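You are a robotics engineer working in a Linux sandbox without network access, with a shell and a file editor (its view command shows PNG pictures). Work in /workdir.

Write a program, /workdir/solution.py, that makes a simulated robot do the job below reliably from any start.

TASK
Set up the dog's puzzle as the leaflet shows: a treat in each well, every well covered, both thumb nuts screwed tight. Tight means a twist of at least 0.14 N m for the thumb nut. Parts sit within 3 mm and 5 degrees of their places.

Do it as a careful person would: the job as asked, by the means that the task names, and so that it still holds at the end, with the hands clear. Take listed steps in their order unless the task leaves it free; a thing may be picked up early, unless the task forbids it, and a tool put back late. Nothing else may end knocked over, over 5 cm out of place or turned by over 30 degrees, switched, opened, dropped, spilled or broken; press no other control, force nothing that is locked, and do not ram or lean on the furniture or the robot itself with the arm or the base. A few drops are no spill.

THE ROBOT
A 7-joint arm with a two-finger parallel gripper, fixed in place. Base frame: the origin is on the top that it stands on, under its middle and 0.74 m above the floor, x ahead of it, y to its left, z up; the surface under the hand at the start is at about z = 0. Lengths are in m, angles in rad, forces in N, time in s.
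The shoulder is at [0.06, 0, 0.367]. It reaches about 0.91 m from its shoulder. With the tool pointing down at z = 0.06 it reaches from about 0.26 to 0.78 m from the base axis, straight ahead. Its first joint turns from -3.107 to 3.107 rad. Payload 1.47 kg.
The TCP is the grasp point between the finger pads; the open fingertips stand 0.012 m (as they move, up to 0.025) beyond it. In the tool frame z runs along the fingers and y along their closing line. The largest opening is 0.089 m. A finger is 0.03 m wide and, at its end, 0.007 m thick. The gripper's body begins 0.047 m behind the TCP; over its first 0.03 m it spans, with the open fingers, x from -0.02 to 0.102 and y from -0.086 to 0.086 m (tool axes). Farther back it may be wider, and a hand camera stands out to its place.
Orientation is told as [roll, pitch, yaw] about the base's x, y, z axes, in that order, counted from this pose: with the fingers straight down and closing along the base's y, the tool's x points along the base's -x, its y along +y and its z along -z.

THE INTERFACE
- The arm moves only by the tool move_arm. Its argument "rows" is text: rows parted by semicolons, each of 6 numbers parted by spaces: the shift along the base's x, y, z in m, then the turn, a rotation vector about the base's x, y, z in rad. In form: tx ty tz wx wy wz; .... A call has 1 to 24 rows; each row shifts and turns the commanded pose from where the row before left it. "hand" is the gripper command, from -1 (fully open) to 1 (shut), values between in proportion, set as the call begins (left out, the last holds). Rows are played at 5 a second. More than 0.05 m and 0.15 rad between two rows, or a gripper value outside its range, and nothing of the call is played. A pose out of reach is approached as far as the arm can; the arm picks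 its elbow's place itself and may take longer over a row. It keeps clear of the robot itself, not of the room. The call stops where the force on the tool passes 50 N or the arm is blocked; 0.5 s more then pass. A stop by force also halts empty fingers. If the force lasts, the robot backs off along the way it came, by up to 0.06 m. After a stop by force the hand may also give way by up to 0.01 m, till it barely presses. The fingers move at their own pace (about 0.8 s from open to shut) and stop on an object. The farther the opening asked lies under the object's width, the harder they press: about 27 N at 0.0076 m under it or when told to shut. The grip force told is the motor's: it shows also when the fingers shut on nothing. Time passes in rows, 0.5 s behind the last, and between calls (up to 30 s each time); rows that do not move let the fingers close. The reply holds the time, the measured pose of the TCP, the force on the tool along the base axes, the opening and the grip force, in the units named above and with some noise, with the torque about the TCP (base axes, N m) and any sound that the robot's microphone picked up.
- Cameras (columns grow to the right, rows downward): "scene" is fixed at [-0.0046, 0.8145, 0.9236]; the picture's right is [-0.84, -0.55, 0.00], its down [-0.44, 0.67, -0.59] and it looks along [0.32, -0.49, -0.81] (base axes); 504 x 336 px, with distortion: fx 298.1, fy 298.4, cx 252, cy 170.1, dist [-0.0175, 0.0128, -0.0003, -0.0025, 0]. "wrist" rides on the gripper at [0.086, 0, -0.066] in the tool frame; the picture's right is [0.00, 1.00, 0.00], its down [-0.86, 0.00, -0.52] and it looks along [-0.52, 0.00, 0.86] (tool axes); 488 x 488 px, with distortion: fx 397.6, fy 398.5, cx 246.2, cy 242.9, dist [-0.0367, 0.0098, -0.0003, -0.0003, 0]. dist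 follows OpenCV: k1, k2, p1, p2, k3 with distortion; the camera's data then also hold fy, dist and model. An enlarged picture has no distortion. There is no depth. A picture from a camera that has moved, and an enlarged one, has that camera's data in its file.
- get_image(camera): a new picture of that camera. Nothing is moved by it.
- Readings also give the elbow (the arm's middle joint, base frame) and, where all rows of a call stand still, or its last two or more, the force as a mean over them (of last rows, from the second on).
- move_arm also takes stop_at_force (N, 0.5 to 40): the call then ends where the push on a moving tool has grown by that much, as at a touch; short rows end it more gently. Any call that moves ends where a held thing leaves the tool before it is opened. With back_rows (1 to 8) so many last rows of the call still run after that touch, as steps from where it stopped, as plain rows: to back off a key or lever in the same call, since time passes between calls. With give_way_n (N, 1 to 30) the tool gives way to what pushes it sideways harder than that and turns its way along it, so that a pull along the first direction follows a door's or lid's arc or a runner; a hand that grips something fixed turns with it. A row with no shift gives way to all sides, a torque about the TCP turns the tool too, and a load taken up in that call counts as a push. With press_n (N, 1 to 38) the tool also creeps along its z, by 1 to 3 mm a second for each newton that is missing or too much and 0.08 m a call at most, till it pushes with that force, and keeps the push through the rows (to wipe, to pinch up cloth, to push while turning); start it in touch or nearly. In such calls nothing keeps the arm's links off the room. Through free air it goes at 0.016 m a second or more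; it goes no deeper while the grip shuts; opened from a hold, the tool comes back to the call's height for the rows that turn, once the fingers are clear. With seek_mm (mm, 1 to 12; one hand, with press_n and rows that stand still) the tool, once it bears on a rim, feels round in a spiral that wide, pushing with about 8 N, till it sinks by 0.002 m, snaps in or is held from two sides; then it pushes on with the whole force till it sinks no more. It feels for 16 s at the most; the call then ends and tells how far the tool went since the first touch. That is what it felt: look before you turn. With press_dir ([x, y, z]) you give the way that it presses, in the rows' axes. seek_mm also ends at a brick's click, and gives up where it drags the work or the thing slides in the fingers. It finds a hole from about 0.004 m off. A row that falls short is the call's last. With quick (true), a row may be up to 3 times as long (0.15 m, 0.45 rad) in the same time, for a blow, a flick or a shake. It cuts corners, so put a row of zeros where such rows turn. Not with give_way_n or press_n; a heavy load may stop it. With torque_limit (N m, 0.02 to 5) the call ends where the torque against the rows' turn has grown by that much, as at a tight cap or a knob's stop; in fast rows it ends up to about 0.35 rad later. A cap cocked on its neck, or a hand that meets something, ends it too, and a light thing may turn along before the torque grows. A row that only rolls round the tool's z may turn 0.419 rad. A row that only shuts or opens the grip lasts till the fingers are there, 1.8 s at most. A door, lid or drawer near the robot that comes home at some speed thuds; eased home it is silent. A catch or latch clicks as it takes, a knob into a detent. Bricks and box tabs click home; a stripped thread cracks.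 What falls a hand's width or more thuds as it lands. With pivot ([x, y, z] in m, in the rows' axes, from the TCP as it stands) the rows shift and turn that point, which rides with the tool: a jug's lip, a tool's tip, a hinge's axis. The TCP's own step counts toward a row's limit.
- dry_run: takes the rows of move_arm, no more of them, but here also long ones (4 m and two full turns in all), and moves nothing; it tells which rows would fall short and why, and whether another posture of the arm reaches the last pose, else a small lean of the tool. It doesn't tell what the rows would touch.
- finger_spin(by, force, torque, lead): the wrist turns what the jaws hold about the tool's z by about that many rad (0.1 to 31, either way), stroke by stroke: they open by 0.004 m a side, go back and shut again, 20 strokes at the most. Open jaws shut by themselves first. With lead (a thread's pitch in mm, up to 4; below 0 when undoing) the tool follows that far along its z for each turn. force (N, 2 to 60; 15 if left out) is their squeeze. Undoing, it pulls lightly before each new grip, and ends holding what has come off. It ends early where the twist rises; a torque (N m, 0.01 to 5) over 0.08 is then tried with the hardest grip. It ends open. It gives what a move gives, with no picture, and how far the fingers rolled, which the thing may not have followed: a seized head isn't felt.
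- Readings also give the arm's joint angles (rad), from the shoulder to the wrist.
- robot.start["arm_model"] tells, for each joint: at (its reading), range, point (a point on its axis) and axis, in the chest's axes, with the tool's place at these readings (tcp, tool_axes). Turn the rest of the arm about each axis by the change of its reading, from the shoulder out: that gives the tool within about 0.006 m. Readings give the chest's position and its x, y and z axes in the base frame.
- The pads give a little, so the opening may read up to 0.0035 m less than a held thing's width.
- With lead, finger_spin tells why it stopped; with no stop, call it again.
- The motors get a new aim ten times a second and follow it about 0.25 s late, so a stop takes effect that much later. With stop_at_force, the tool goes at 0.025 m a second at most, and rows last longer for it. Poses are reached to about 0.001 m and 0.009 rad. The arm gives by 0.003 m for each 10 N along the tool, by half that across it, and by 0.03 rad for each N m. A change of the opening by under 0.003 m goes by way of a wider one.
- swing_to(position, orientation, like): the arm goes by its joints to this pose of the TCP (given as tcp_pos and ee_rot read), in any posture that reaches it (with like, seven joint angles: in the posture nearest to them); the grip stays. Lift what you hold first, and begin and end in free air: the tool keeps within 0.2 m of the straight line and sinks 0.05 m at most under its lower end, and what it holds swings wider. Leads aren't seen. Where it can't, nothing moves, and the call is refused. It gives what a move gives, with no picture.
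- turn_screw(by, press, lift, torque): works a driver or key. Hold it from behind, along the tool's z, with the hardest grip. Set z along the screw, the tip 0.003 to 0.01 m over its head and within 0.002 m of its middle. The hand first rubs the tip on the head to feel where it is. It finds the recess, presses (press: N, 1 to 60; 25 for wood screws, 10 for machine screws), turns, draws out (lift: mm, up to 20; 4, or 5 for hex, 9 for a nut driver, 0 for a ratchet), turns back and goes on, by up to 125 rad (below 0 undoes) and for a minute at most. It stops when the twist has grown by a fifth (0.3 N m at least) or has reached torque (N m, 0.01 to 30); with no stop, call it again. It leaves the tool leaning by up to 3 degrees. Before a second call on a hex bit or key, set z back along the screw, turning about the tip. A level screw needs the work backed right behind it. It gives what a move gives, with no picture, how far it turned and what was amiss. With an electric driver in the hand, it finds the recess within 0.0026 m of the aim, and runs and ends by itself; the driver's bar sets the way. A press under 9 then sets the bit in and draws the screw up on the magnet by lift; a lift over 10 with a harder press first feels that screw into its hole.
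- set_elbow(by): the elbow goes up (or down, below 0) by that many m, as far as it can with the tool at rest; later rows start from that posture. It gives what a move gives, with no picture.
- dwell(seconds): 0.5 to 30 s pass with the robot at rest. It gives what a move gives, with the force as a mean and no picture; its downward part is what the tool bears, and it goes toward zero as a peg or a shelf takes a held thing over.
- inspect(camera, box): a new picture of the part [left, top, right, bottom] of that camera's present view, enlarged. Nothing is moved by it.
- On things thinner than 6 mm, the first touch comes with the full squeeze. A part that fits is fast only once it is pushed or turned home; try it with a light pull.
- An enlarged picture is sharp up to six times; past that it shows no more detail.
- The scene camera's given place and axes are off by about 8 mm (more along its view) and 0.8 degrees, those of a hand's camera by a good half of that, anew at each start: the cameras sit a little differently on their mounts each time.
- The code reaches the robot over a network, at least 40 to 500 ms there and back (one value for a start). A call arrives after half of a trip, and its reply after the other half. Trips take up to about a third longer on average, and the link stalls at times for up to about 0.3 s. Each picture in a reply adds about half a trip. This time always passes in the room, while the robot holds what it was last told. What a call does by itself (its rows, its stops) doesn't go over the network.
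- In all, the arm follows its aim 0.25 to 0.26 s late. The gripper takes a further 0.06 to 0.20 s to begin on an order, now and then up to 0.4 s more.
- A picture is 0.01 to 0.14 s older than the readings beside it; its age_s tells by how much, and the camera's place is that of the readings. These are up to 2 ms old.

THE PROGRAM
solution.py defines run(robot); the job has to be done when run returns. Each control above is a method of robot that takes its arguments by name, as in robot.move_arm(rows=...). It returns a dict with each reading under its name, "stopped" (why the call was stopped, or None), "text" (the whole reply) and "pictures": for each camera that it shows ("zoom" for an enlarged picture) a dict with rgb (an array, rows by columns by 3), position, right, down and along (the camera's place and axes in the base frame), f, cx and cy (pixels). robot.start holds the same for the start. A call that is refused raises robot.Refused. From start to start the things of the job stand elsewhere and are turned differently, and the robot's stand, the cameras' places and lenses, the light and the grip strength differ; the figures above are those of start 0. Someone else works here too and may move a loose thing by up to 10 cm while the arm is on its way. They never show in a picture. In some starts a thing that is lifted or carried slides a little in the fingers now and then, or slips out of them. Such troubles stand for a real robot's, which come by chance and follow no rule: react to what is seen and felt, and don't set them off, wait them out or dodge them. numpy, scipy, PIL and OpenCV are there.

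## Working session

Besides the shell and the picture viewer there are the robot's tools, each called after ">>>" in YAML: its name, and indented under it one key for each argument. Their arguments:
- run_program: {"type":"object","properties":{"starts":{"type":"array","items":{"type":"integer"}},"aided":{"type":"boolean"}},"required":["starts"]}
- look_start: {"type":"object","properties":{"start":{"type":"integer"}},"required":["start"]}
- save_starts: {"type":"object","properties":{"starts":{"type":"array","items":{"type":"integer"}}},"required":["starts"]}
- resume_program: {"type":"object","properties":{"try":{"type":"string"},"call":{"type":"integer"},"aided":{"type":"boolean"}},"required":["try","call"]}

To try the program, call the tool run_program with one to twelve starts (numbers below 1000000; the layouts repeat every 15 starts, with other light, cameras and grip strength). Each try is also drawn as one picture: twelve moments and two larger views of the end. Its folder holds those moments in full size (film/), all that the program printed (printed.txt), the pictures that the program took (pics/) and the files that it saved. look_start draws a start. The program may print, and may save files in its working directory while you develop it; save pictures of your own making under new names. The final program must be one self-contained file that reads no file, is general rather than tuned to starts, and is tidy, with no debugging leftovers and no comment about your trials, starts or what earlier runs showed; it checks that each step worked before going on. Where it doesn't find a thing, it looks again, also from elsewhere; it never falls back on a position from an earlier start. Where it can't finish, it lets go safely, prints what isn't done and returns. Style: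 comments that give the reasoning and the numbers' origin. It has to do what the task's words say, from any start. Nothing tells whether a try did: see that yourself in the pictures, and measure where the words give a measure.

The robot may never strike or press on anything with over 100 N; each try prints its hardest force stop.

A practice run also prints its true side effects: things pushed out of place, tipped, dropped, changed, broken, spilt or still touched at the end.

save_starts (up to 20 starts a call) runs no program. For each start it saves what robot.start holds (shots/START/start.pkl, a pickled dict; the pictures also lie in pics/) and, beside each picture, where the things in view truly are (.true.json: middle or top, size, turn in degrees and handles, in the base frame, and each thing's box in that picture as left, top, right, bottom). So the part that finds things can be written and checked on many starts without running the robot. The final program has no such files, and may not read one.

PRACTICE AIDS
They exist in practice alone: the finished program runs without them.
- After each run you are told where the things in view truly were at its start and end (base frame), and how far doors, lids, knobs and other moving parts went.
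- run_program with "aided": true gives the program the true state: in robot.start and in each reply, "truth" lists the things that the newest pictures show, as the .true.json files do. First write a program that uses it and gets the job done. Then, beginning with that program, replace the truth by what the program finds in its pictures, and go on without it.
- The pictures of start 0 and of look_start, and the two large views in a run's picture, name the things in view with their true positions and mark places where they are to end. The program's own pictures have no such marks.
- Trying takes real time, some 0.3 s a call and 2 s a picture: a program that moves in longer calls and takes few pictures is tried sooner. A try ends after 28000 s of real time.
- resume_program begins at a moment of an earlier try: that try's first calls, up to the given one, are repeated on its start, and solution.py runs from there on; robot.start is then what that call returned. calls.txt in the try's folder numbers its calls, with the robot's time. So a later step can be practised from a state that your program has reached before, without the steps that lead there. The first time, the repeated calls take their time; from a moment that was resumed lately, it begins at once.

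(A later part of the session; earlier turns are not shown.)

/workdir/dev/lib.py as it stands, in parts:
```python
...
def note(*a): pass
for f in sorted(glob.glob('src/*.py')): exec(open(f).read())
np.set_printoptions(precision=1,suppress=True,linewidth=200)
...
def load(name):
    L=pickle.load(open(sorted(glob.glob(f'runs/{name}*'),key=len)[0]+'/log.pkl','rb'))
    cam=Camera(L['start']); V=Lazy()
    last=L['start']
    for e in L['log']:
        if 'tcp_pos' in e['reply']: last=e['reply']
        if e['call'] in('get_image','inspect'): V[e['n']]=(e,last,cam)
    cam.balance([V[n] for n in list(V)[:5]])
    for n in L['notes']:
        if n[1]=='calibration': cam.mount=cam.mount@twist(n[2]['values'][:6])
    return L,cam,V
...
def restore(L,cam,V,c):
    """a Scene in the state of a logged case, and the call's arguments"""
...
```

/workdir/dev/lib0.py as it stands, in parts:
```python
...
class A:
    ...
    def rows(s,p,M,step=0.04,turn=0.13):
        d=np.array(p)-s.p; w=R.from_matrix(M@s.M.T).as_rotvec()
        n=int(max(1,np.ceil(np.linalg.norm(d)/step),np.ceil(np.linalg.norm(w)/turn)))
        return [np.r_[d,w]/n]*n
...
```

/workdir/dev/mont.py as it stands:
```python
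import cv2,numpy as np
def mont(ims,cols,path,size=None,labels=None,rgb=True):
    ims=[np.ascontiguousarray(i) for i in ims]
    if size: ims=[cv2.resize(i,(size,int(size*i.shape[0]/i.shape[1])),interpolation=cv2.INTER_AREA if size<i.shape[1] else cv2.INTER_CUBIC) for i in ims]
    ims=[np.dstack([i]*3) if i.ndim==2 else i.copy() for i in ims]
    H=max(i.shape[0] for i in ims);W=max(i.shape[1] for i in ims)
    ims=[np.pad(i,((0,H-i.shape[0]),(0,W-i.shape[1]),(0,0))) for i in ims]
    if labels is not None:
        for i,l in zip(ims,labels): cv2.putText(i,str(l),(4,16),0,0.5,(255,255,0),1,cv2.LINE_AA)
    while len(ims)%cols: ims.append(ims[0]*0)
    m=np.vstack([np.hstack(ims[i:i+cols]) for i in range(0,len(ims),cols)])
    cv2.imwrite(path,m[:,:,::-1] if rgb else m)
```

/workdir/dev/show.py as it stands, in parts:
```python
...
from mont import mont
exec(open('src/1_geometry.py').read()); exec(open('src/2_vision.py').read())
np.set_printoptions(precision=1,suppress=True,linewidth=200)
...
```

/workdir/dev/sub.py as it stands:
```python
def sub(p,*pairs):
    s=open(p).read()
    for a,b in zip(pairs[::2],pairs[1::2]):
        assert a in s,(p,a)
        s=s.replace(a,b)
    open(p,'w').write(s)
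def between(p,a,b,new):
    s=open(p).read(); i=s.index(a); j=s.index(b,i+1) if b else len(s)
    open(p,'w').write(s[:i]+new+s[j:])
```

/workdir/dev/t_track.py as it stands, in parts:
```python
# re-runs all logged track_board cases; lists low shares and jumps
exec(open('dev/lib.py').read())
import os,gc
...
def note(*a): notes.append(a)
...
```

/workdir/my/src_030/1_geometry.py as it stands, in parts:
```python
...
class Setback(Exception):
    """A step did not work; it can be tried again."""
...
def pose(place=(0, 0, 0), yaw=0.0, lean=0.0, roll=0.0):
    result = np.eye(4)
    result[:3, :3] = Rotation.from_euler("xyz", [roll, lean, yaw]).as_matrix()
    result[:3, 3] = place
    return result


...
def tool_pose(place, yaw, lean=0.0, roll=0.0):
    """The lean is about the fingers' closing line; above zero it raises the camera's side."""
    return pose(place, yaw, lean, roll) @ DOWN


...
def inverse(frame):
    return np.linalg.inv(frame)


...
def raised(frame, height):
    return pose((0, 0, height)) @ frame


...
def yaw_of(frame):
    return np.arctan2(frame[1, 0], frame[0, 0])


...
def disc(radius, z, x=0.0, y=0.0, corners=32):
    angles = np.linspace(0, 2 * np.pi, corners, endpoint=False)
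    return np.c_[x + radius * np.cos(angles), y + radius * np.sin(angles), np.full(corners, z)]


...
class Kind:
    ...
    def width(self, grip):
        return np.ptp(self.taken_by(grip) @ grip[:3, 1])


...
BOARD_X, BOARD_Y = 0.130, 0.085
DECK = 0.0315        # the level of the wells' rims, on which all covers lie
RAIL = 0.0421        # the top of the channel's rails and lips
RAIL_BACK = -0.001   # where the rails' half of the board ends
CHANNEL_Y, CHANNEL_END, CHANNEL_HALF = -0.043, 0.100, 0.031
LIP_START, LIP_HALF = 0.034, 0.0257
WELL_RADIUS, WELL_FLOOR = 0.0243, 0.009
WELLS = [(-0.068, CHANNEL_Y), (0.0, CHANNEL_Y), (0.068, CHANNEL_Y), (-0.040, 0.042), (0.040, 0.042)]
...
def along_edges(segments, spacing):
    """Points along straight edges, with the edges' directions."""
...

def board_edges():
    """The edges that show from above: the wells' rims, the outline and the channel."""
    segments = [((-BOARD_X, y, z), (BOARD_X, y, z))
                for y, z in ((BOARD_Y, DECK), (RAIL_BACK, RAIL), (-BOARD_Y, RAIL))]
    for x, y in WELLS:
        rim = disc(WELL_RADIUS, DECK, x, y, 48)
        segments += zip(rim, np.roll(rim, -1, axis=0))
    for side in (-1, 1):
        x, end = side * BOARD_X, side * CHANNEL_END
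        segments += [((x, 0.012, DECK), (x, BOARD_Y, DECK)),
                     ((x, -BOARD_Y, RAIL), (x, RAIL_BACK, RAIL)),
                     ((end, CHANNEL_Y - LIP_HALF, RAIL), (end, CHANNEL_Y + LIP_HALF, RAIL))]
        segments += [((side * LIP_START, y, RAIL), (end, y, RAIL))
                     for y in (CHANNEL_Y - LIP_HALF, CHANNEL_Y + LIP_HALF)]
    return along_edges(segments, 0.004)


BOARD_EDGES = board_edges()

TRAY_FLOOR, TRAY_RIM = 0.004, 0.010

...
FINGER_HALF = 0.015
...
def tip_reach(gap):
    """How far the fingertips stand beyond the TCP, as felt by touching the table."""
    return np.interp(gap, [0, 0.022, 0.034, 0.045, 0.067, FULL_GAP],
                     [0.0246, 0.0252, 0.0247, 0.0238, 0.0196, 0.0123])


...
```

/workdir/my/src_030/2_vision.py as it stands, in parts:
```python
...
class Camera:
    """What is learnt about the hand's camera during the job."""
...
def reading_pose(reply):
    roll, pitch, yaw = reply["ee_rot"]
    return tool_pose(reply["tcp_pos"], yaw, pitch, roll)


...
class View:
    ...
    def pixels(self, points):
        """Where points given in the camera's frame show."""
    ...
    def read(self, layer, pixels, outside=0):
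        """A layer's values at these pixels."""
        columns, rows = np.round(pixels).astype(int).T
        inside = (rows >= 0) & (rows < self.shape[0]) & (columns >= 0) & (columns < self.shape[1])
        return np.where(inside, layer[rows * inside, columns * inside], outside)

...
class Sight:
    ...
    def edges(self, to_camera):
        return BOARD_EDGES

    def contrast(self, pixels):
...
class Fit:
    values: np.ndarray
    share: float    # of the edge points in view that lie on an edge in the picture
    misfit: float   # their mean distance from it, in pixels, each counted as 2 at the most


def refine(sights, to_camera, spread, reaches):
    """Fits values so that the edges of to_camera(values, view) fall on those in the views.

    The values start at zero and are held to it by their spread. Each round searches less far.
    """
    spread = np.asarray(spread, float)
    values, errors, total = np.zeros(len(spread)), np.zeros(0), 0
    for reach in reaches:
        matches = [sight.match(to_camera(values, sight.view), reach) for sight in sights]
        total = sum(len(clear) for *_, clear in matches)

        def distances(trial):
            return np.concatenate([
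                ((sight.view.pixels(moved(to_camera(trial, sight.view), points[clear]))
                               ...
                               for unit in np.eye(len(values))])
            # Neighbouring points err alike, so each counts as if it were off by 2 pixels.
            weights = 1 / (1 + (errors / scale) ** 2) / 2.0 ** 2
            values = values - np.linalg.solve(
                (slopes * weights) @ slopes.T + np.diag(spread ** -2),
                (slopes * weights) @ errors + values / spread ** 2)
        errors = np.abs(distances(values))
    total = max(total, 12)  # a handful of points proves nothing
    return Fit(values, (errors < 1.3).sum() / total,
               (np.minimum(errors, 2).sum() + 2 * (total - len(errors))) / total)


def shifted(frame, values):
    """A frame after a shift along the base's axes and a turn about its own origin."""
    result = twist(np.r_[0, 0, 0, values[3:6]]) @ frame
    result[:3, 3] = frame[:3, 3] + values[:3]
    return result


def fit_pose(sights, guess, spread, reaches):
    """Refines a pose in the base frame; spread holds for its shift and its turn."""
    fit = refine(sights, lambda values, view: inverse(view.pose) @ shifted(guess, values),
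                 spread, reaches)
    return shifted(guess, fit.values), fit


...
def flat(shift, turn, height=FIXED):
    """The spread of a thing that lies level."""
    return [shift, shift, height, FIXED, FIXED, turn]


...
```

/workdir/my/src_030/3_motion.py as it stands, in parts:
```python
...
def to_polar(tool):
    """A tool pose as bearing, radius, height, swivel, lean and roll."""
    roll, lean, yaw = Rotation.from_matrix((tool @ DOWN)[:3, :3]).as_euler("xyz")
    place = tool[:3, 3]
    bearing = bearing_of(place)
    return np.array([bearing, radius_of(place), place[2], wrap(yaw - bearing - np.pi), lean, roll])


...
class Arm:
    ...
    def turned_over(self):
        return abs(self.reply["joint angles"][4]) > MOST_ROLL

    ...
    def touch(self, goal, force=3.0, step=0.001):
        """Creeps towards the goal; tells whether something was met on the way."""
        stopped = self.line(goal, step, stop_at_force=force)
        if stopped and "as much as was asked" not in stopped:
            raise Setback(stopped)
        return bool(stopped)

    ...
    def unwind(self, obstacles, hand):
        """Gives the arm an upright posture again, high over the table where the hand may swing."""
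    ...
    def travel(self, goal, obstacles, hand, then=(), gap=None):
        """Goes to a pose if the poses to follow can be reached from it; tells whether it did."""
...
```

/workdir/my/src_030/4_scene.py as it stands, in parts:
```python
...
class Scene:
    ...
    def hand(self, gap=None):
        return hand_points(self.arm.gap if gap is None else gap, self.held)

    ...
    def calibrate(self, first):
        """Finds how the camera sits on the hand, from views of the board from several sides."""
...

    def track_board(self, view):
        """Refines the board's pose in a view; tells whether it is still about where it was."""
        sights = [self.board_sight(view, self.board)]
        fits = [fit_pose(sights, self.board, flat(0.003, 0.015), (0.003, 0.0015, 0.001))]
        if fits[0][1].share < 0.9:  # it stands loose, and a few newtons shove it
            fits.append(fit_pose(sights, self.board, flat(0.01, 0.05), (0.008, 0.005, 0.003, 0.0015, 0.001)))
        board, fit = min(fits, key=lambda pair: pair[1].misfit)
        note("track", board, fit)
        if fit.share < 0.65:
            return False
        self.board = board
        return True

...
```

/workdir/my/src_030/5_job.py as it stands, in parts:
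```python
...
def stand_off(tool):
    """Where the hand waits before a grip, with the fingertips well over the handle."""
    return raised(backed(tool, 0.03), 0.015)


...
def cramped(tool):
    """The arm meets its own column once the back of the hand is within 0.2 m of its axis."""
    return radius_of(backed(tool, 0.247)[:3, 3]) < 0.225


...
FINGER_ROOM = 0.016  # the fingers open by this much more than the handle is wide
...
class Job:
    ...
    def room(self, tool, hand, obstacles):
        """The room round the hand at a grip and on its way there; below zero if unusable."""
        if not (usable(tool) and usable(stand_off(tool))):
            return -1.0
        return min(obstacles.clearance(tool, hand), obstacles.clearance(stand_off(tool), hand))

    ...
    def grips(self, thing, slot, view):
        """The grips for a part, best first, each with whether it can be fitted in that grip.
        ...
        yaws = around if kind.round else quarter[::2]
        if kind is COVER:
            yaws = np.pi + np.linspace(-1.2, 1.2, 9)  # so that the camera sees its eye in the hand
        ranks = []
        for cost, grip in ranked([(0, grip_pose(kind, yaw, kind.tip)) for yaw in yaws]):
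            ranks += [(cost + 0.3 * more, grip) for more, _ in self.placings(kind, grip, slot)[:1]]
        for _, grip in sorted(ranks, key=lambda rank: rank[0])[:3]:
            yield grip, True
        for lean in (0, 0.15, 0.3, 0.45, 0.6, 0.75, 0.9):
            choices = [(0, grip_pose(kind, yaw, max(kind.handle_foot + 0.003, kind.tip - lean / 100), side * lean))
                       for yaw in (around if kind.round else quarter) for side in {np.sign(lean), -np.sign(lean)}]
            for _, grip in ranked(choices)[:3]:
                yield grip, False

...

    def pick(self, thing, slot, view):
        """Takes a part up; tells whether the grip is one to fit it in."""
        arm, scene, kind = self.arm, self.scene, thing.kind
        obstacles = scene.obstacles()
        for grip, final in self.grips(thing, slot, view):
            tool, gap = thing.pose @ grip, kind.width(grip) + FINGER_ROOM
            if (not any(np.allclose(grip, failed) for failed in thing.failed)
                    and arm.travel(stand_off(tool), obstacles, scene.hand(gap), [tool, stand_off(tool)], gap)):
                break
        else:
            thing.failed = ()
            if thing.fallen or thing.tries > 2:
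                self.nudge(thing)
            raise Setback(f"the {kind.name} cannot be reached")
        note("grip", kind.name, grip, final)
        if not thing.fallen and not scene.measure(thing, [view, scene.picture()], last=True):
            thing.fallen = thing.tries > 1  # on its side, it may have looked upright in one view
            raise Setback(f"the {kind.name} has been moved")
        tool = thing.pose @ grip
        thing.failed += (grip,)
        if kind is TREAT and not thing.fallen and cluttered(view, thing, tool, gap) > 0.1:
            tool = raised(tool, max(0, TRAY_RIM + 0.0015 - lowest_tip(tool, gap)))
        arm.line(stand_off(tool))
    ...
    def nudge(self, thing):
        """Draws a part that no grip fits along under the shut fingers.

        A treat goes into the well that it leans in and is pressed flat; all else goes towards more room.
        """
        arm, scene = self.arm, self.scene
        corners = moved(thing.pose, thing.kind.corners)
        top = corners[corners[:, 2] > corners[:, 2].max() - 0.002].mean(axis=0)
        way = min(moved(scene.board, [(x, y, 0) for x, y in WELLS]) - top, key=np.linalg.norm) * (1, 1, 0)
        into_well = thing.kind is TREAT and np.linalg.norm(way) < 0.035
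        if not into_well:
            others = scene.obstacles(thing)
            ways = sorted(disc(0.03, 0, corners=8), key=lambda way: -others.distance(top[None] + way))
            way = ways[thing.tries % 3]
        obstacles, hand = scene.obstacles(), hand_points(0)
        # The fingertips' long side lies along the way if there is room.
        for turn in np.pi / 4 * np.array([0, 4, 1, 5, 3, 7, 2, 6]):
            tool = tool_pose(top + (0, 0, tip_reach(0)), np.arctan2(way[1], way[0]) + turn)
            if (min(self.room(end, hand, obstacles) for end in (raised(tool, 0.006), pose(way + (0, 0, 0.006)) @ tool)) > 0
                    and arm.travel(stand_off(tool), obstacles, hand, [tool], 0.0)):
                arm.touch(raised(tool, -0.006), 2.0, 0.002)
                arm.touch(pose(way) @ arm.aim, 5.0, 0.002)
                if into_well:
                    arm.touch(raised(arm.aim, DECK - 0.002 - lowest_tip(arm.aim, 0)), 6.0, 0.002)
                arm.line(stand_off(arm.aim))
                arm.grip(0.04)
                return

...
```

```bash
cd /workdir && python3 - <<'E'
exec(open('dev/sub.py').read())
between('src/1_geometry.py','def board_edges():','TRAY_FLOOR,','''def inner_edges():
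    """The board's edges that show from above: the wells' rims, the rails' back and the channel."""
    segments = [((-BOARD_X, RAIL_BACK, RAIL), (BOARD_X, RAIL_BACK, RAIL))]
    for x, y in WELLS:
        rim = disc(WELL_RADIUS, DECK, x, y, 48)
        segments += zip(rim, np.roll(rim, -1, axis=0))
    for side in (-1, 1):
        end, lips = side * CHANNEL_END, (CHANNEL_Y - LIP_HALF, CHANNEL_Y + LIP_HALF)
        segments += [[(end, y, RAIL) for y in lips]]
        segments += [((side * LIP_START, y, RAIL), (end, y, RAIL)) for y in lips]
    return along_edges(segments, 0.004)


INNER_EDGES = inner_edges()


def board_edges(eye):
    """The inner edges, and those of the outer sides that show from this place in the board's frame."""
    x, y = BOARD_X, BOARD_Y
    sides = [((-x, -y), (x, -y), RAIL), ((x, -y), (x, RAIL_BACK), RAIL), ((x, 0.012), (x, y), DECK),
             ((x, y), (-x, y), DECK), ((-x, y), (-x, 0.012), DECK), ((-x, RAIL_BACK), (-x, -y), RAIL)]
    segments = []
    for start, end, top in sides:
        along = np.subtract(end, start)
        facing = (eye[:2] - start) @ (along[1], -along[0]) / np.linalg.norm(along) / eye[2]
        # Of a side that is seen at a grazing angle, the top is lost in the stronger edge at its foot.
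        levels = [top] if facing < 0 else [0] if facing < 0.15 else [0, top]
        segments += [((*start, z), (*end, z)) for z in levels]
    return [np.vstack(pair) for pair in zip(INNER_EDGES, along_edges(segments, 0.004))]


''')
sub('src/2_vision.py','        return BOARD_EDGES\n','        return board_edges(inverse(to_camera)[:3, 3])\n',
'def refine(sights, to_camera, spread, reaches):','def refine(sights, to_camera, spread, reaches, tolerance=1.3):',
'''    The values start at zero and are held to it by their spread. Each round searches less far.
''','''    The values start at zero and are held to it by their spread. Each round searches less far.
    A point lies on an edge if it is within tolerance pixels of it.
''',
'''    return Fit(values, (errors < 1.3).sum() / total,
               (np.minimum(errors, 2).sum() + 2 * (total - len(errors))) / total)''','''    most = 1.5 * tolerance
    return Fit(values, (errors < tolerance).sum() / total,
               (np.minimum(errors, most).sum() + most * (total - len(errors))) / total)''',
'each counted as 2 at the most','with the far ones counted as just off it',
'def fit_pose(sights, guess, spread, reaches):','def fit_pose(sights, guess, spread, reaches, tolerance=1.3):',
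'''                 spread, reaches)
    return shifted''','''                 spread, reaches, tolerance)
    return shifted''')
between('src/4_scene.py','        fits = [fit_pose(sights, self.board, flat(0.003, 0.015)','        self.board = board\n        return True','''        # The model and the camera's place are good to 0.6 mm, which from close by is some pixels.
        tolerance = max(1.3, 0.0006 * view.focal[0] / (view.pose[2, 3] - DECK))
        reaches = (0.003, 0.0015, 0.001)
        board, fit = fit_pose(sights, self.board, flat(0.003, 0.015), reaches, tolerance)
        if fit.share < 0.92:  # it stands loose, and a few newtons shove it
            shoved = min((fit_pose(sights, pose(shift) @ self.board, flat(0.005, 0.04), reaches, tolerance)
                          for shift in np.vstack([disc(0.004, 0, corners=6), disc(0.008, 0, corners=12)])),
                         key=lambda pair: pair[1].misfit)
            if shoved[1].share > fit.share + 0.08:
                board, fit = shoved
        note("track", board, fit)
        if fit.share < 0.7:
            return False
''')
E
(time python3 dev/t_track.py 029 030) 2>&1 | head -5 & (python3 dev/t_track.py 029 030 -s > my/o2.txt); wait; cat my/o2.txt
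```

```text
538 share pct [77. 87. 93. 94. 96. 98.] jump pct [0.48, 1.03, 3.15] refused 0.0
9 030_100:420 s0.94 j4.9 | 030_100:424 s1.00 j4.0 | 030_100:487 s0.97 j5.8 | 030_100:491 s0.96 j3.9 | 030_105:548 s1.00 j2.1 | 030_106:428 s0.91 j2.1 | 030_106:444 s0.98 j3.8 | 030_106:459 s1.00 j4.7 | 030_109:197 s0.94 j2.1

real	0m44.013s
user	0m42.300s
151 share pct [79. 85. 91. 93. 96. 98.] jump pct [0.04, 0.2, 3.38] refused 0.0
3 030_102:346 s0.96 j3.9 | 030_103:431 s0.87 j6.9 | 030_105:457 s0.93 j2.9
```

```bash
cd /workdir && cat > dev/t_track2.py <<'E'
# recalibrates with the code in SRC, then compares tracked boards to the truth
import sys
code=open('dev/lib.py').read().replace("'src/*.py'",repr(sys.argv[1]+'/*.py'))
exec(code)
import os,gc
notes=[]
def note(*a): notes.append(a)
E=[];Z=[]
for r in sorted(glob.glob('runs/024*')):
    L,cam,V=load(os.path.basename(r))
    ncal=[n for n in L['notes'] if n[1]=='calibration'][0][0]
    views=[V[n] for n in V if n<=ncal][-6:]
    cs=[c for c in L['cases'] if c['name']=='track_board']
    sc,_=restore(L,cam,V,cs[0]); sc.held=None
    for s in sc.slots: s.lying=None
    cam.mount=Camera(L['start']).mount
    b=[n for n in L['notes'] if n[1]=='board'][0][2]; sc.board=pose((*b[:2,3],0),yaw_of(b))
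    it=iter(views[1:]); sc.look_at=lambda *a: next(it)
    sc.calibrate(views[0]); mount=cam.mount.copy(); z=sc.board[2,3]; share=notes[-1][1].share
    e=[]
    for c in cs[::2]:
        sc,(view,)=restore(L,cam,V,c); cam.mount=mount; sc.board[2,3]=z
        t=[t for t in (view.truth or []) if 'board' in t['name']]
        if not t or not sc.track_board(view): continue
        T=pose((*t[0]['centre'][:2],0),np.radians(t[0]['yaw']))
        e.append((inverse(T)@sc.board)[:2,3]*1000)
    e=np.array(e); E.append(e-np.median(e,0))
    print(r[14:],'z%.1f s%.2f'%(1000*z,share),np.median(e,0),e.std(0),end=' | ')
    del L,V; gc.collect()
print('\nscatter',np.vstack(E).std(0).round(2).tolist())
E
python3 dev/t_track2.py my/src_030 > my/o1.txt 2>&1 & python3 dev/t_track2.py src > my/o2.txt 2>&1; wait; cat my/o1.txt my/o2.txt
```

```text
20 z0.2 s0.96 [-0.   0.2] [0.2 0.4] | 23 z-0.3 s0.97 [-0.2  0.1] [0.3 0.4] | 25 z0.5 s0.97 [ 0.3 -0.4] [0.4 0.3] | 26 z0.7 s0.97 [-0.2 -0.2] [0.4 0.3] | 27 z0.6 s0.99 [-0.   0.3] [0.3 0.3] | 28 z0.2 s0.98 [-0.   0.3] [0.2 0.3] | 29 z0.0 s0.98 [ 0.2 -0.2] [0.3 0.4] | 30 z-0.2 s0.97 [0.1 0.5] [0.3 0.3] | 32 z0.5 s0.98 [ 0.4 -0.5] [0.3 0.5] | 33 z0.0 s0.97 [ 0.1 -0.4] [0.2 0.4] | 36 z0.3 s0.98 [-0.2 -0.1] [0.3 0.3] | 37 z1.0 s0.98 [-0.4 -0.1] [0.3 0.2] | 
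scatter [0.31, 0.37]
20 z0.2 s0.96 [-0.   0.2] [0.2 0.3] | 23 z-0.1 s0.97 [-0.2  0.1] [0.3 0.5] | 25 z0.6 s0.97 [ 0.3 -0.4] [0.4 0.3] | 26 z0.8 s0.96 [-0.2 -0.2] [0.3 0.4] | 27 z0.7 s0.99 [-0.   0.4] [0.3 0.4] | 28 z0.5 s0.98 [-0.   0.3] [0.2 0.3] | 29 z0.4 s0.98 [ 0.2 -0.3] [0.4 0.4] | 30 z0.1 s0.97 [0.1 0.5] [0.3 0.3] | 32 z0.5 s0.98 [ 0.4 -0.5] [0.3 0.4] | 33 z0.0 s0.97 [ 0.2 -0.4] [0.3 0.4] | 36 z0.3 s0.98 [-0.2 -0.1] [0.4 0.3] | 37 z0.9 s0.98 [-0.4 -0.1] [0.3 0.2] | 
scatter [0.32, 0.35]
```

```bash
cd /workdir && python3 dev/show.py 030_start105 44 56 -c | cut -c1-210; echo; python3 dev/show.py 030_start110 183 196 -c | cut -c1-210; echo;  python3 dev/show.py 030_start110 52 70 -c | cut -c1-190
```

```text
44 elbow [ 0.4 -0.7  0.6  3.1  1.   0.9 -2. ] [ 0.8 -0.6  0.2  3.1  0.8  0.7 -1.8] [-1.   1.4  1.6] None
44 veto [1182.5  249.1   76.4 -905.9    0.     0. ]
44 veto [1182.5  249.1   76.4 -905.9    0.     0. ]
47 grip treat [-0.  -0.  31.4][180.   0. -90.] False
48 rim 1
48 measure treat [154.8 230.5  -0. ][ -0.    0.  106.3] [s0.94/m0.48]
50 setback the arm fell short
51 elbow [-0.3  0.6  1.1  2.8 -1.6  0.6  2. ] [ 0.3  0.3  0.5  2.8 -1.4  0.2  1.9] [0.  0.2 0.1] None
54 unwound [ 0.5 -0.4  0.5  2.   0.2  1.4  0.7] [204.2 351.7 440. ] None
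44 set_elbow ['travel', 'pick', 'fetch'] {'by': 0.3} [157.4 225.2 175.6] [0.8, -0.1, -0.7] 0.089 
45 dry_run ['can_follow', 'travel', 'pick'] {'rows': 24} every row is in reach   
46 move_arm ['travel', 'pick', 'fetch'] {'rows': 24, 'hand': -0.21621621621621623} [185.6 305.4 123.4] [0.7, 0.3, -0.6] 0.0539 
47 move_arm ['travel', 'pick', 'fetch'] {'rows': 12} [154.7 230.2  78. ] [0.5, -0.2, -0.5] 0.0539 
48 get_image ['_picture', 'pick', 'fetch'] {'camera': 'wrist'} taken   
49 move_arm ['line', 'pick', 'fetch'] {'rows': 1} [154.8 230.2  77.3] [-1.4, 0.2, -0.1] 0.0539 
50 move_arm ['line', 'touch', 'pick'] {'rows': 16, 'stop_at_force': 3.0} [154.4 230.2  49.1] [-0.2, 0.1, 0.6] 0.0539 
51 set_elbow ['travel', 'look_at', 'examine'] {'by': 0.3} [154.4 230.4  49.2] [0.0, -1.0, 0.5] 0.0539 
52 dry_run ['unwind', 'travel', 'look_at'] {'rows': 17} every row is in reach   
53 move_arm ['unwind', 'travel', 'look_at'] {'rows': 17} [205.1 351.7 439. ] [0.6, 0.6, -0.6] 0.0539 
54 swing_to ['travel', 'look_at', 'examine'] {'position': [0.20417778175907242, 0.35158607373875506, 0.44], 'orientation': [0, 0, np.float64(-2.854)], 'like': [np.float64(1.1816321573527846), 0, 0, 1.7, 0, 1.4,
55 dry_run ['can_follow', 'travel', 'look_at'] {'rows': 24} every row is in reach   
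56 move_arm ['travel', 'look_at', 'examine'] {'rows': 24} [160.4 226.8 174.1] [0.9, -0.5, 0.1] 0.0539 

184 rim 0.9991
184 measure treat [158.9 -59.3  -0. ][  0.   -0.  147.2] [s1.0/m0.26]
185 elbow [-0.2 -0.7  0.6  3.1  0.1  1.1  2.5] [ 0.1 -0.6  0.2  3.1 -0.2  1.1  2.7] [ 0.1 -0.2  0.1] None
188 grip treat [-3.7 -0.  32.2][180.   25.8 180. ] False
189 rim 1
189 measure treat [158.6 -59.    0. ][  0.  -0. 147.] [s0.97/m0.45]
191 setback the arm fell short
194 rim 1
194 measure treat [158.1 -58.9   0. ][ -0.  -0. 147.] [s0.94/m0.32]
196 grip treat [-6.8 -0.  32.2][180.   34.4 180. ] False
183 move_arm ['travel', 'look_at', 'examine'] {'rows': 18} [184.8 -28.7 168.8] [-1.2, -0.3, -0.3] 0.028 
184 get_image ['_picture', 'look_at', 'examine'] {'camera': 'wrist'} taken   
185 set_elbow ['travel', 'pick', 'fetch'] {'by': 0.3} [183.9 -28.1 168.9] [1.7, -0.9, -0.8] 0.028 
186 dry_run ['can_follow', 'travel', 'pick'] {'rows': 24} every row is in reach   
187 move_arm ['travel', 'pick', 'fetch'] {'rows': 24, 'hand': 0.1711711711711712} [ 353.6 -150.   130.9] [-0.4, -0.6, -0.5] 0.0372 
188 move_arm ['travel', 'pick', 'fetch'] {'rows': 17} [172.1 -67.   74.7] [0.1, 0.0, 0.3] 0.0372 
189 get_image ['_picture', 'pick', 'fetch'] {'camera': 'wrist'} taken   
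190 move_arm ['line', 'pick', 'fetch'] {'rows': 1} [172.1 -67.   74.7] [-0.4, -0.3, -0.5] 0.0372 
191 move_arm ['line', 'touch', 'pick'] {'rows': 15, 'stop_at_force': 3.0} [163.9 -61.8  38.8] [0.0, -0.8, -0.7] 0.0372 
192 dry_run ['can_follow', 'travel', 'look_at'] {'rows': 19} every row is in reach   
193 move_arm ['travel', 'look_at', 'examine'] {'rows': 21} [ 229.3 -105.4  150.6] [0.8, 0.3, 0.3] 0.0372 
194 get_image ['_picture', 'look_at', 'examine'] {'camera': 'wrist'} taken   
195 dry_run ['can_follow', 'travel', 'pick'] {'rows': 10} every row is in reach   
196 move_arm ['travel', 'pick', 'fetch'] {'rows': 10, 'hand': 0.1711711711711712} [178.1 -71.1  72.2] [-0.4, -0.2, 0.3] 0.0372 

57 setback the treat cannot be reached
60 rim 0.9991
60 measure treat [158.5 -59.4  -0. ][  0.   -0.  147.2] [s1.0/m0.23]
68 setback the treat cannot be reached
52 dry_run ['can_follow', 'travel', 'pick'] {'rows': 24} would fall short: row 23, 24 (row 23: the arm would meet the   
53 dry_run ['can_follow', 'travel', 'pick'] {'rows': 24} would fall short: row 23, 24 (row 23: the arm would meet the   
54 dry_run ['can_follow', 'travel', 'pick'] {'rows': 24} would fall short: row 23, 24 (row 23: the arm would meet the   
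55 dry_run ['can_follow', 'travel', 'pick'] {'rows': 24} would fall short: row 23, 24 (row 23: the arm would meet the   
56 dry_run ['can_follow', 'travel', 'pick'] {'rows': 24} would fall short: row 23, 24 (row 23: the arm would meet the   
57 dry_run ['can_follow', 'travel', 'pick'] {'rows': 24} would fall short: row 23, 24 (row 23: the arm would meet the   
58 dry_run ['can_follow', 'travel', 'look_at'] {'rows': 4} every row is in reach   
59 move_arm ['travel', 'look_at', 'examine'] {'rows': 6} [162.2 -98.6 168.6] [0.1, 0.1, -0.3] 0.0885 
60 get_image ['_picture', 'look_at', 'examine'] {'camera': 'wrist'} taken   
61 dry_run ['can_follow', 'travel', 'pick'] {'rows': 24} would fall short: row 23, 24 (row 23: the arm would meet the   
62 dry_run ['can_follow', 'travel', 'pick'] {'rows': 24} would fall short: row 23, 24 (row 23: the arm would meet the   
63 dry_run ['can_follow', 'travel', 'pick'] {'rows': 24} would fall short: row 23, 24 (row 23: the arm would meet the   
64 dry_run ['can_follow', 'travel', 'pick'] {'rows': 24} would fall short: row 23, 24 (row 23: the arm would meet the   
65 dry_run ['can_follow', 'travel', 'pick'] {'rows': 24} would fall short: row 23, 24 (row 23: the arm would meet the   
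66 dry_run ['can_follow', 'travel', 'pick'] {'rows': 24} would fall short: row 23, 24 (row 23: the arm would meet the   
67 dry_run ['can_follow', 'travel', 'pick'] {'rows': 24} would fall short: row 23, 24 (row 23: the arm would meet the   
68 dry_run ['can_follow', 'travel', 'pick'] {'rows': 24} would fall short: row 23, 24 (row 23: the arm would meet the   
69 dry_run ['can_follow', 'travel', 'look_at'] {'rows': 9} every row is in reach   
70 move_arm ['travel', 'look_at', 'examine'] {'rows': 11} [312.8  -5.9 173.6] [0.0, -0.3, -0.9] 0.0885 
```

```bash
cd /workdir && python3 dev/show.py 030_start106 335 463 -k=spin,track,lowered,fitted | cut -c1-120; python3 dev/show.py 030_start103 198 215 | cut -c1-150
```

```text
335 track [ 334.3 -163.4   -0.1][ -0.   -0.  140.7] s0.99/m0.29
335 fitted right swing cover [-0.4  0.9  0. ][ 0.   0.  -0.5] s0.9/m0.58 0.9613
348 track [ 333.8 -162.7   -0.1][  0.   -0.  140.8] s0.99/m0.44
350 track [ 334.  -162.6   -0.1][  0.   -0.  140.9] s0.79/m0.65
352 lowered [0.9 0.3 7.3] [-0.1 -0.1 -1.8] stopped in row 5: the force on the tool changed by as much as was aske
353 spin 2.793 2 0.0439 0.006772 [ 0.3  0.9 35.5] None
356 spin 2.793 2 0.0451 0.006216 [ 0.5  0.6 35.3] None
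359 spin 2.793 2 0.0445 0.005661 [ 0.4  1.4 33.4] None
362 spin 2.793 2 0.044 0.005105 [ 0.3  1.6 33.1] None
365 spin 2.793 2 0.0445 0.004549 [ 0.4  0.6 32.4] None
368 spin 2.793 2 0.0437 0.003994 [ 0.5  0.8 32.1] None
371 spin 2.793 2 0.0445 0.003438 [ 0.1  1.2 31.7] None
374 spin 2.793 2 0.0442 0.002883 [ 0.5  1.  31.2] None
377 spin 2.793 2 0.045 0.002327 [ 0.3  1.1 30.4] None
380 spin 2.793 2 0.0438 0.001771 [ 0.2  1.4 29.5] None
383 spin 2.793 2 0.0444 0.001216 [ 0.4  0.8 29.6] None
386 spin 2.793 2 0.0448 0.0006599 [ 0.3  1.6 27.8] None
389 spin 2.793 2 0.0434 0.0001043 [ 0.6  0.5 27.6] None
392 spin 1.536 3 0.0448 0 [ 0.8  1.  27.1] the twist at the wrist rose to the torque asked for
395 track [ 332.8 -162.8   -0.1][  0.   -0.  140.8] s1.0/m0.26
395 fitted left thumb nut [-0.3  0.  -0.2][-0. -0.  0.] s0.87/m0.65 0.392
411 track [ 333.2 -163.1   -0.1][  0.   -0.  140.6] s0.91/m0.43
413 track [ 333.3 -162.9   -0.1][  0.   -0.  140.7] s0.86/m0.54
415 lowered [-0.2 -0.2  7.1] [0.8 -0.7 -5.5] stopped in row 6: the force on the tool changed by as much as was aske
416 spin 2.793 2 0.0447 0.006592 [ 0.2  0.3 36.5] None
419 spin 2.793 2 0.0437 0.006036 [ 0.7 -1.3 33.8] None
422 spin 2.793 2 0.0449 0.005481 [ 0.8 -0.3 36.1] None
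425 spin 2.793 2 0.0441 0.004925 [ 2.9  0.7 34.1] None
428 track [ 331.4 -162.3   -0.1][  0.   -0.  140.7] s0.86/m0.67
430 spin 2.793 2 0.0444 0.004369 [ 0.8 -0.4 33.3] None
433 spin 2.793 2 0.0444 0.003814 [ 1.7 -0.4 34.8] None
436 spin 2.793 2 0.0444 0.003258 [ 1.9 -1.  32.6] None
439 spin 2.793 2 0.0451 0.002702 [ 1.7  0.5 31.5] None
442 spin 2.793 3 0.0429 0.002147 [ 3.6 -2.1 33.7] None
444 track [ 330.2 -160.2   -0.1][  0.   -0.  139.9] s0.89/m0.47
446 spin 2.793 2 0.0447 0.001591 [ 0.3  0.5 30.4] None
449 spin 2.793 2 0.0429 0.001035 [ 0.5  1.2 30. ] None
452 spin 2.793 4 0.0443 0.0004797 [ 0.4  0.8 29.7] None
454 spin 2.793 3 0.0442 0 [ 0.7 -1.2 29.2] None
456 spin 2.461 4 0.0451 0 [ 3.7 -2.  27.9] the twist at the wrist rose to the torque asked for
459 track [ 328.6 -157.5   -0.1][  0.   -0.  138.9] s1.0/m0.27
459 fitted right thumb nut [0.1 0.  0.2][-0.  0.  0.] s0.9/m0.5 0.8013
462 track [ 328.5 -157.3   -0.1][  0.  -0. 139.] s1.0/m0.24
462 fitted left slider [ 1.3 -0.  -0. ][ 0. -0. -0.] s1.0/m0.27 0.8336
462 fitted right slider [-1. -0.  0.][ 0. -0. -0.] s0.75/m0.63 0.7609
462 fitted bone block [0.  0.1 0. ][ 0.  -0.   0.1] s0.72/m0.67 0.9773
462 fitted left swing cover [-0.2 -0.8 -0. ][ 0.  -0.   0.5] s0.99/m0.44 0.8213
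462 fitted right swing cover [-0.5  0.4 -0. ][ 0.  -0.  -0.3] s0.86/m0.76 0.858
462 fitted left thumb nut [0.  0.  0.8][0. 0. 0.] s0.86/m0.5 0.8498
462 fitted right thumb nut [-0.1  0.1 -0.3][-0. -0.  0.] s0.96/m0.42 0.8143
199 rim 1
199 measure slider [539.4  73.2  -0. ][ -0.    0.  148.6] [s1.0/m0.4 s0.82/m0.87]
200 elbow [ 0.8  0.3 -0.8  2.3  0.9  0.6 -1.6] [ 0.3  0.2 -0.3  2.4  0.7  0.5 -1.5] [-0.8  0.2  0.1] None
202 grip slider [-0.  -0.  37.6][-180.    0. -135.] True
203 rim 1
203 measure slider [539.4  73.2  -0. ][ -0.    0.  148.6] [s0.5/m1.2 s0.35/m1.49]
203 setback the slider has been moved
206 setback the slider was not found as it had been
207 elbow [ 0.2  0.3 -0.1  2.2  0.6  0.7 -1.8] [ 0.2  0.3 -0.1  2.2  0.6  0.7 -1.8] [ 0.3  0.5 -0.5] None
```

```bash
cd /workdir && python3 - <<'E'
exec(open('dev/lib.py').read())
np.set_printoptions(precision=2)
L,cam,V=load('030_start110')
last=L['start']
def endpose(last,rows,upto=None):
    T=reading_pose(last); out=[]
    for r in rows.split(';'):
        T=shifted(T,np.array(r.split(),float)); out.append(T)
    return out
for e in L['log']:
    if 40<=e['n']<=68 or 178<=e['n']<=204:
        if e['call']=='dry_run':
            P=endpose(last,e['args']['rows'])
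            print(e['n'],'dry',e['stack'][3],np.array(last['joint angles']),to_polar(min(P,key=lambda T:T[2,3])),e['reply']['text'][:170].replace('would fall short: ',''))
        elif 'joint angles' in e['reply']: print(e['n'],e['call'],np.array(e['reply']['joint angles']),to_polar(reading_pose(e['reply'])))
    if 'tcp_pos' in e['reply']: last=e['reply']
print([e for e in L['log'] if e['n']==191][0]['reply']['text'])
E
```

```text
40 dry look_at [-1.08 -0.44  0.06  3.01  0.07  0.27 -0.04] [-1.02  0.32  0.14  0.88  0.1   0.  ] every row is in reach
41 move_arm [-0.71 -0.1  -0.34  2.83  0.14  0.35 -1.04] [-1.02  0.32  0.14  0.88  0.1   0.  ]
43 dry look_at [-0.71 -0.1  -0.34  2.83  0.14  0.35 -1.04] [-1.02  0.32  0.14  0.9   0.11  0.  ] every row is in reach
44 move_arm [-0.7  -0.04 -0.68  2.52  0.47  1.   -2.47] [-1.13  0.33  0.19  1.9   0.5  -0.  ]
46 set_elbow [-0.7  -0.04 -0.68  2.52  0.47  1.   -2.47] [-1.13  0.33  0.19  1.89  0.5  -0.  ]
47 dry look_at [-0.7  -0.04 -0.68  2.52  0.47  1.   -2.47] [-0.81  0.13  0.17  2.27  0.55 -0.  ] every row is in reach
48 move_arm [-0.74 -0.55 -0.54  3.01 -0.01  1.1  -2.6 ] [-0.81  0.13  0.17  2.26  0.55 -0.  ]
50 dry pick [-0.74 -0.55 -0.54  3.01 -0.01  1.1  -2.6 ] [-0.53  0.13  0.07 -0.03 -0.45 -0.  ] row 23, 24 (row 23: the arm would meet the robot's body; short by 0.01 m and 0.0 rad; no clear posture reaches the last pose from here; it does with the
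51 dry pick [-0.74 -0.55 -0.54  3.01 -0.01  1.1  -2.6 ] [-0.53  0.13  0.07 -0.03 -0.45 -0.  ] row 23, 24 (row 23: the arm would meet the robot's body; short by 0.036 m and 0.0 rad; no clear posture reaches the last pose from here; it does with th
52 dry pick [-0.74 -0.55 -0.54  3.01 -0.01  1.1  -2.6 ] [-0.53  0.13  0.07 -0.03 -0.45 -0.  ] row 23, 24 (row 23: the arm would meet the robot's body; short by 0.01 m and 0.0 rad; no clear posture reaches the last pose from here; it does with the
53 dry pick [-0.74 -0.55 -0.54  3.01 -0.01  1.1  -2.6 ] [-0.53  0.13  0.07 -0.03 -0.45 -0.  ] row 23, 24 (row 23: the arm would meet the robot's body; short by 0.036 m and 0.0 rad; no clear posture reaches the last pose from here; it does with th
54 dry pick [-0.74 -0.55 -0.54  3.01 -0.01  1.1  -2.6 ] [-0.53  0.14  0.07 -0.03 -0.6  -0.  ] row 23, 24 (row 23: the arm would meet the robot's body; short by 0.004 m and 0.0 rad; no clear posture reaches the last pose from here; it does with th
55 dry pick [-0.74 -0.55 -0.54  3.01 -0.01  1.1  -2.6 ] [-0.53  0.14  0.07 -0.03 -0.6  -0.  ] row 23, 24 (row 23: the arm would meet the robot's body; short by 0.034 m and 0.0 rad; no clear posture reaches the last pose from here; it does with th
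56 dry pick [-0.74 -0.55 -0.54  3.01 -0.01  1.1  -2.6 ] [-0.53  0.14  0.07 -0.03 -0.6  -0.  ] row 23, 24 (row 23: the arm would meet the robot's body; short by 0.004 m and 0.0 rad; no clear posture reaches the last pose from here; it does with th
57 dry pick [-0.74 -0.55 -0.54  3.01 -0.01  1.1  -2.6 ] [-0.53  0.14  0.07 -0.03 -0.6  -0.  ] row 23, 24 (row 23: the arm would meet the robot's body; short by 0.034 m and 0.0 rad; no clear posture reaches the last pose from here; it does with th
58 dry look_at [-0.74 -0.55 -0.54  3.01 -0.01  1.1  -2.6 ] [-0.8   0.14  0.17  2.29  0.55 -0.  ] every row is in reach
59 move_arm [-0.62 -0.47 -0.52  2.96  0.    1.1  -2.7 ] [-0.77  0.14  0.17  2.43  0.55 -0.  ]
61 dry pick [-0.62 -0.47 -0.52  2.96  0.    1.1  -2.7 ] [-0.54  0.13  0.07 -0.03 -0.45 -0.  ] row 23, 24 (row 23: the arm would meet the robot's body; short by 0.012 m and 0.0 rad; no clear posture reaches the last pose from here; it does with th
62 dry pick [-0.62 -0.47 -0.52  2.96  0.    1.1  -2.7 ] [-0.54  0.13  0.07 -0.03 -0.45 -0.  ] row 23, 24 (row 23: the arm would meet the robot's body; short by 0.037 m and 0.0 rad; no clear posture reaches the last pose from here; it does with th
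63 dry pick [-0.62 -0.47 -0.52  2.96  0.    1.1  -2.7 ] [-0.54  0.13  0.07 -0.03 -0.45 -0.  ] row 23, 24 (row 23: the arm would meet the robot's body; short by 0.012 m and 0.0 rad; no clear posture reaches the last pose from here; it does with th
64 dry pick [-0.62 -0.47 -0.52  2.96  0.    1.1  -2.7 ] [-0.54  0.13  0.07 -0.03 -0.45 -0.  ] row 23, 24 (row 23: the arm would meet the robot's body; short by 0.037 m and 0.0 rad; no clear posture reaches the last pose from here; it does with th
65 dry pick [-0.62 -0.47 -0.52  2.96  0.    1.1  -2.7 ] [-0.55  0.14  0.07 -0.03 -0.6  -0.  ] row 23, 24 (row 23: the arm would meet the robot's body; short by 0.005 m and 0.0 rad; no clear posture reaches the last pose from here; it does with th
66 dry pick [-0.62 -0.47 -0.52  2.96  0.    1.1  -2.7 ] [-0.55  0.14  0.07 -0.03 -0.6  -0.  ] row 23, 24 (row 23: the arm would meet the robot's body; short by 0.035 m and 0.0 rad; no clear posture reaches the last pose from here; it does with th
67 dry pick [-0.62 -0.47 -0.52  2.96  0.    1.1  -2.7 ] [-0.55  0.14  0.07 -0.03 -0.6  -0.  ] row 23, 24 (row 23: the arm would meet the robot's body; short by 0.005 m and 0.0 rad; no clear posture reaches the last pose from here; it does with th
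68 dry pick [-0.62 -0.47 -0.52  2.96  0.    1.1  -2.7 ] [-0.55  0.14  0.07 -0.03 -0.6  -0.  ] row 23, 24 (row 23: the arm would meet the robot's body; short by 0.035 m and 0.0 rad; no clear posture reaches the last pose from here; it does with th
178 move_arm [-1.64  0.22  0.62  2.62 -0.37  0.36 -0.91] [-0.95  0.37  0.1   1.18  0.    0.  ]
180 set_elbow [-1.64  0.22  0.62  2.62 -0.37  0.36 -0.91] [-0.95  0.37  0.1   1.18  0.    0.  ]
181 dry look_at [-1.64  0.22  0.62  2.62 -0.37  0.36 -0.91] [-0.95  0.37  0.11  1.18  0.    0.  ] every row is in reach
182 move_arm [-1.56 -0.74  1.61  2.69  0.53  0.62  1.35] [-0.35  0.34  0.16 -1.46  0.46  0.  ]
183 move_arm [-0.17 -0.69  0.61  3.09  0.05  1.1   2.45] [-0.23  0.13  0.17 -2.02  0.55 -0.  ]
185 set_elbow [ 0.14 -0.61  0.2   3.08 -0.22  1.12  2.66] [-0.22  0.13  0.17 -2.02  0.55 -0.  ]
186 dry pick [ 0.14 -0.61  0.2   3.08 -0.22  1.12  2.66] [-0.54  0.13  0.07 -0.03 -0.45 -0.  ] every row is in reach
187 move_arm [-0.23  0.09 -0.29  2.56  0.19  0.71  0.26] [-0.47  0.33  0.13 -0.47 -0.23 -0.  ]
188 move_arm [-0.26 -0.01 -0.3   3.03  0.01  0.57  0.01] [-0.54  0.13  0.07 -0.03 -0.45  0.  ]
190 move_arm [-0.26 -0.01 -0.3   3.03  0.01  0.57  0.01] [-0.54  0.13  0.07 -0.03 -0.45  0.  ]
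191 move_arm [-0.28  0.22 -0.19  3.01  0.24  0.37 -0.14] [-0.54  0.12  0.04 -0.04 -0.45  0.  ]
192 dry look_at [-0.28  0.22 -0.19  3.01  0.24  0.37 -0.14] [-0.54  0.13  0.04 -0.04 -0.45  0.  ] every row is in reach
193 move_arm [-0.31 -0.39 -0.29  2.96 -0.14  0.81  0.12] [-0.56  0.2   0.15 -0.02 -0.25  0.  ]
195 dry pick [-0.31 -0.39 -0.29  2.96 -0.14  0.81  0.12] [-0.54  0.12  0.03 -0.03 -0.6   0.  ] every row is in reach
196 move_arm [-0.24  0.16 -0.29  2.87  0.1   0.73 -0.06] [-0.54  0.14  0.07 -0.04 -0.6   0.  ]
198 move_arm [-0.24  0.16 -0.29  2.87  0.1   0.73 -0.06] [-0.54  0.14  0.07 -0.04 -0.6   0.  ]
199 move_arm [-0.24  0.36 -0.23  2.87  0.27  0.54 -0.17] [-0.53  0.12  0.03 -0.05 -0.6   0.  ]
200 move_arm [-0.24  0.36 -0.23  2.87  0.27  0.54 -0.17] [-0.53  0.12  0.03 -0.04 -0.6   0.  ]
201 move_arm [-0.19  0.17 -0.34  2.86  0.12  0.72 -0.07] [-0.55  0.14  0.07 -0.03 -0.6   0.  ]
202 dry set_down [-0.19  0.17 -0.34  2.86  0.12  0.72 -0.07] [-1.79  0.33  0.03  0.22 -0.6  -0.  ] every row is in reach
203 move_arm [-1.02  0.64 -0.71  2.19  0.34  1.09 -0.44] [-1.79  0.33  0.08  0.22 -0.6  -0.  ]
204 move_arm [-1.02  0.64 -0.71  2.19  0.34  1.09 -0.44] [-1.79  0.33  0.08  0.22 -0.6  -0.  ]
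time: 293.6
tcp_pos: [0.1639, -0.0618, 0.0388]
ee_rot: [0.0, -0.449, 2.569]
wrist_force: [0.0, -0.8, -0.7]
torque: [-0.01, 0.01, -0.01]
finger_gap: 0.0372
grasp_force: 0.0
joint angles: [-0.278, 0.22, -0.188, 3.014, 0.241, 0.368, -0.143]
elbow: [0.1618, -0.0435, 0.6421]
joints allow a turn about the tool's z of: [0.0, -1.222]
chest position: [-0.0001, -0.0001, 0.3672]
chest axes: [[1.0, 0.0, 0.0], [0.0, 1.0, 0.0], [0.0, 0.0, 1.0]]
```

```bash
cd /workdir && python3 - <<'E'
exec(open('dev/sub.py').read())
between('src/5_job.py','    def pick(self, thing, slot, view):','        note("grip"','''    def reach_for(self, thing, slot, view):
        """Brings the open hand over a part; gives the grip, and whether it is one to fit it in."""
        arm, scene = self.arm, self.scene
        obstacles = scene.obstacles()
        for afresh in (False, True):
            if afresh:  # at the edge of the reach, the elbow's place decides
                arm.unwind(obstacles, scene.hand())
            for grip, final in self.grips(thing, slot, view):
                tool, gap = thing.pose @ grip, thing.kind.width(grip) + FINGER_ROOM
                if (not any(np.allclose(grip, failed) for failed in thing.failed)
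                        and arm.travel(stand_off(tool), obstacles, scene.hand(gap), [tool, stand_off(tool)], gap)):
                    return grip, final
        thing.failed = ()
        if thing.fallen or thing.tries > 1:
            self.nudge(thing)
        raise Setback(f"the {thing.kind.name} cannot be reached")

    def pick(self, thing, slot, view):
        """Takes a part up; tells whether the grip is one to fit it in."""
        arm, scene, kind = self.arm, self.scene, thing.kind
        grip, final = self.reach_for(thing, slot, view)
        gap = kind.width(grip) + FINGER_ROOM
''')
sub('src/5_job.py','for lean in (0, 0.15, 0.3, 0.45, 0.6, 0.75, 0.9):','for lean in (0, 0.15, 0.3, 0.45, 0.6, 0.65, 0.75, 0.9):')
between('src/5_job.py',"        # The fingertips' long side lies","                arm.touch(raised(tool, -0.006)",'''        # If there is room, the hand is upright with the fingertips' long side along the way.
        for lean, turn in itertools.product((0, 0.4, 0.8), np.pi / 4 * np.array([0, 4, 1, 5, 3, 7, 2, 6])):
            tool = tool_pose(top, np.arctan2(way[1], way[0]) + turn, lean)
            tool = tool @ pose((np.sign(lean) * FINGER_HALF, 0, -tip_reach(0)))
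            ends = raised(tool, 0.006), pose(way) @ raised(tool, 0.006)
            if (all(self.room(end, hand, obstacles) > 0 and not cramped(end) for end in ends)
                    and arm.travel(stand_off(tool), obstacles, hand, [tool, ends[1]], 0.0)):
''')
E
sed -n '/def nudge/,/def carry/p' src/5_job.py; cat dev/skip.py; head -5 runs/028_start52/calls.txt
```

```text
    def nudge(self, thing):
        """Draws a part that no grip fits along under the shut fingers.

        A treat goes into the well that it leans in and is pressed flat; all else goes towards more room.
        """
        arm, scene = self.arm, self.scene
        corners = moved(thing.pose, thing.kind.corners)
        top = corners[corners[:, 2] > corners[:, 2].max() - 0.002].mean(axis=0)
        way = min(moved(scene.board, [(x, y, 0) for x, y in WELLS]) - top, key=np.linalg.norm) * (1, 1, 0)
        into_well = thing.kind is TREAT and np.linalg.norm(way) < 0.035
        if not into_well:
            others = scene.obstacles(thing)
            ways = sorted(disc(0.03, 0, corners=8), key=lambda way: -others.distance(top[None] + way))
            way = ways[thing.tries % 3]
        obstacles, hand = scene.obstacles(), hand_points(0)
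        # If there is room, the hand is upright with the fingertips' long side along the way.
        for lean, turn in itertools.product((0, 0.4, 0.8), np.pi / 4 * np.array([0, 4, 1, 5, 3, 7, 2, 6])):
            tool = tool_pose(top, np.arctan2(way[1], way[0]) + turn, lean)
            tool = tool @ pose((np.sign(lean) * FINGER_HALF, 0, -tip_reach(0)))
            ends = raised(tool, 0.006), pose(way) @ raised(tool, 0.006)
            if (all(self.room(end, hand, obstacles) > 0 and not cramped(end) for end in ends)
                    and arm.travel(stand_off(tool), obstacles, hand, [tool, ends[1]], 0.0)):
                arm.touch(raised(tool, -0.006), 2.0, 0.002)
                arm.touch(pose(way) @ arm.aim, 5.0, 0.002)
                if into_well:
                    arm.touch(raised(arm.aim, DECK - 0.002 - lowest_tip(arm.aim, 0)), 6.0, 0.002)
                arm.line(stand_off(arm.aim))
                arm.grip(0.04)
                return

    def carry(self, stopped):
_steps=leaflet_steps
def leaflet_steps():
    return _steps()[8:]
1 5.4 s move_arm
2 9.2 s move_arm
3 9.4 s dry_run
4 13.4 s move_arm
5 13.5 s get_image
```

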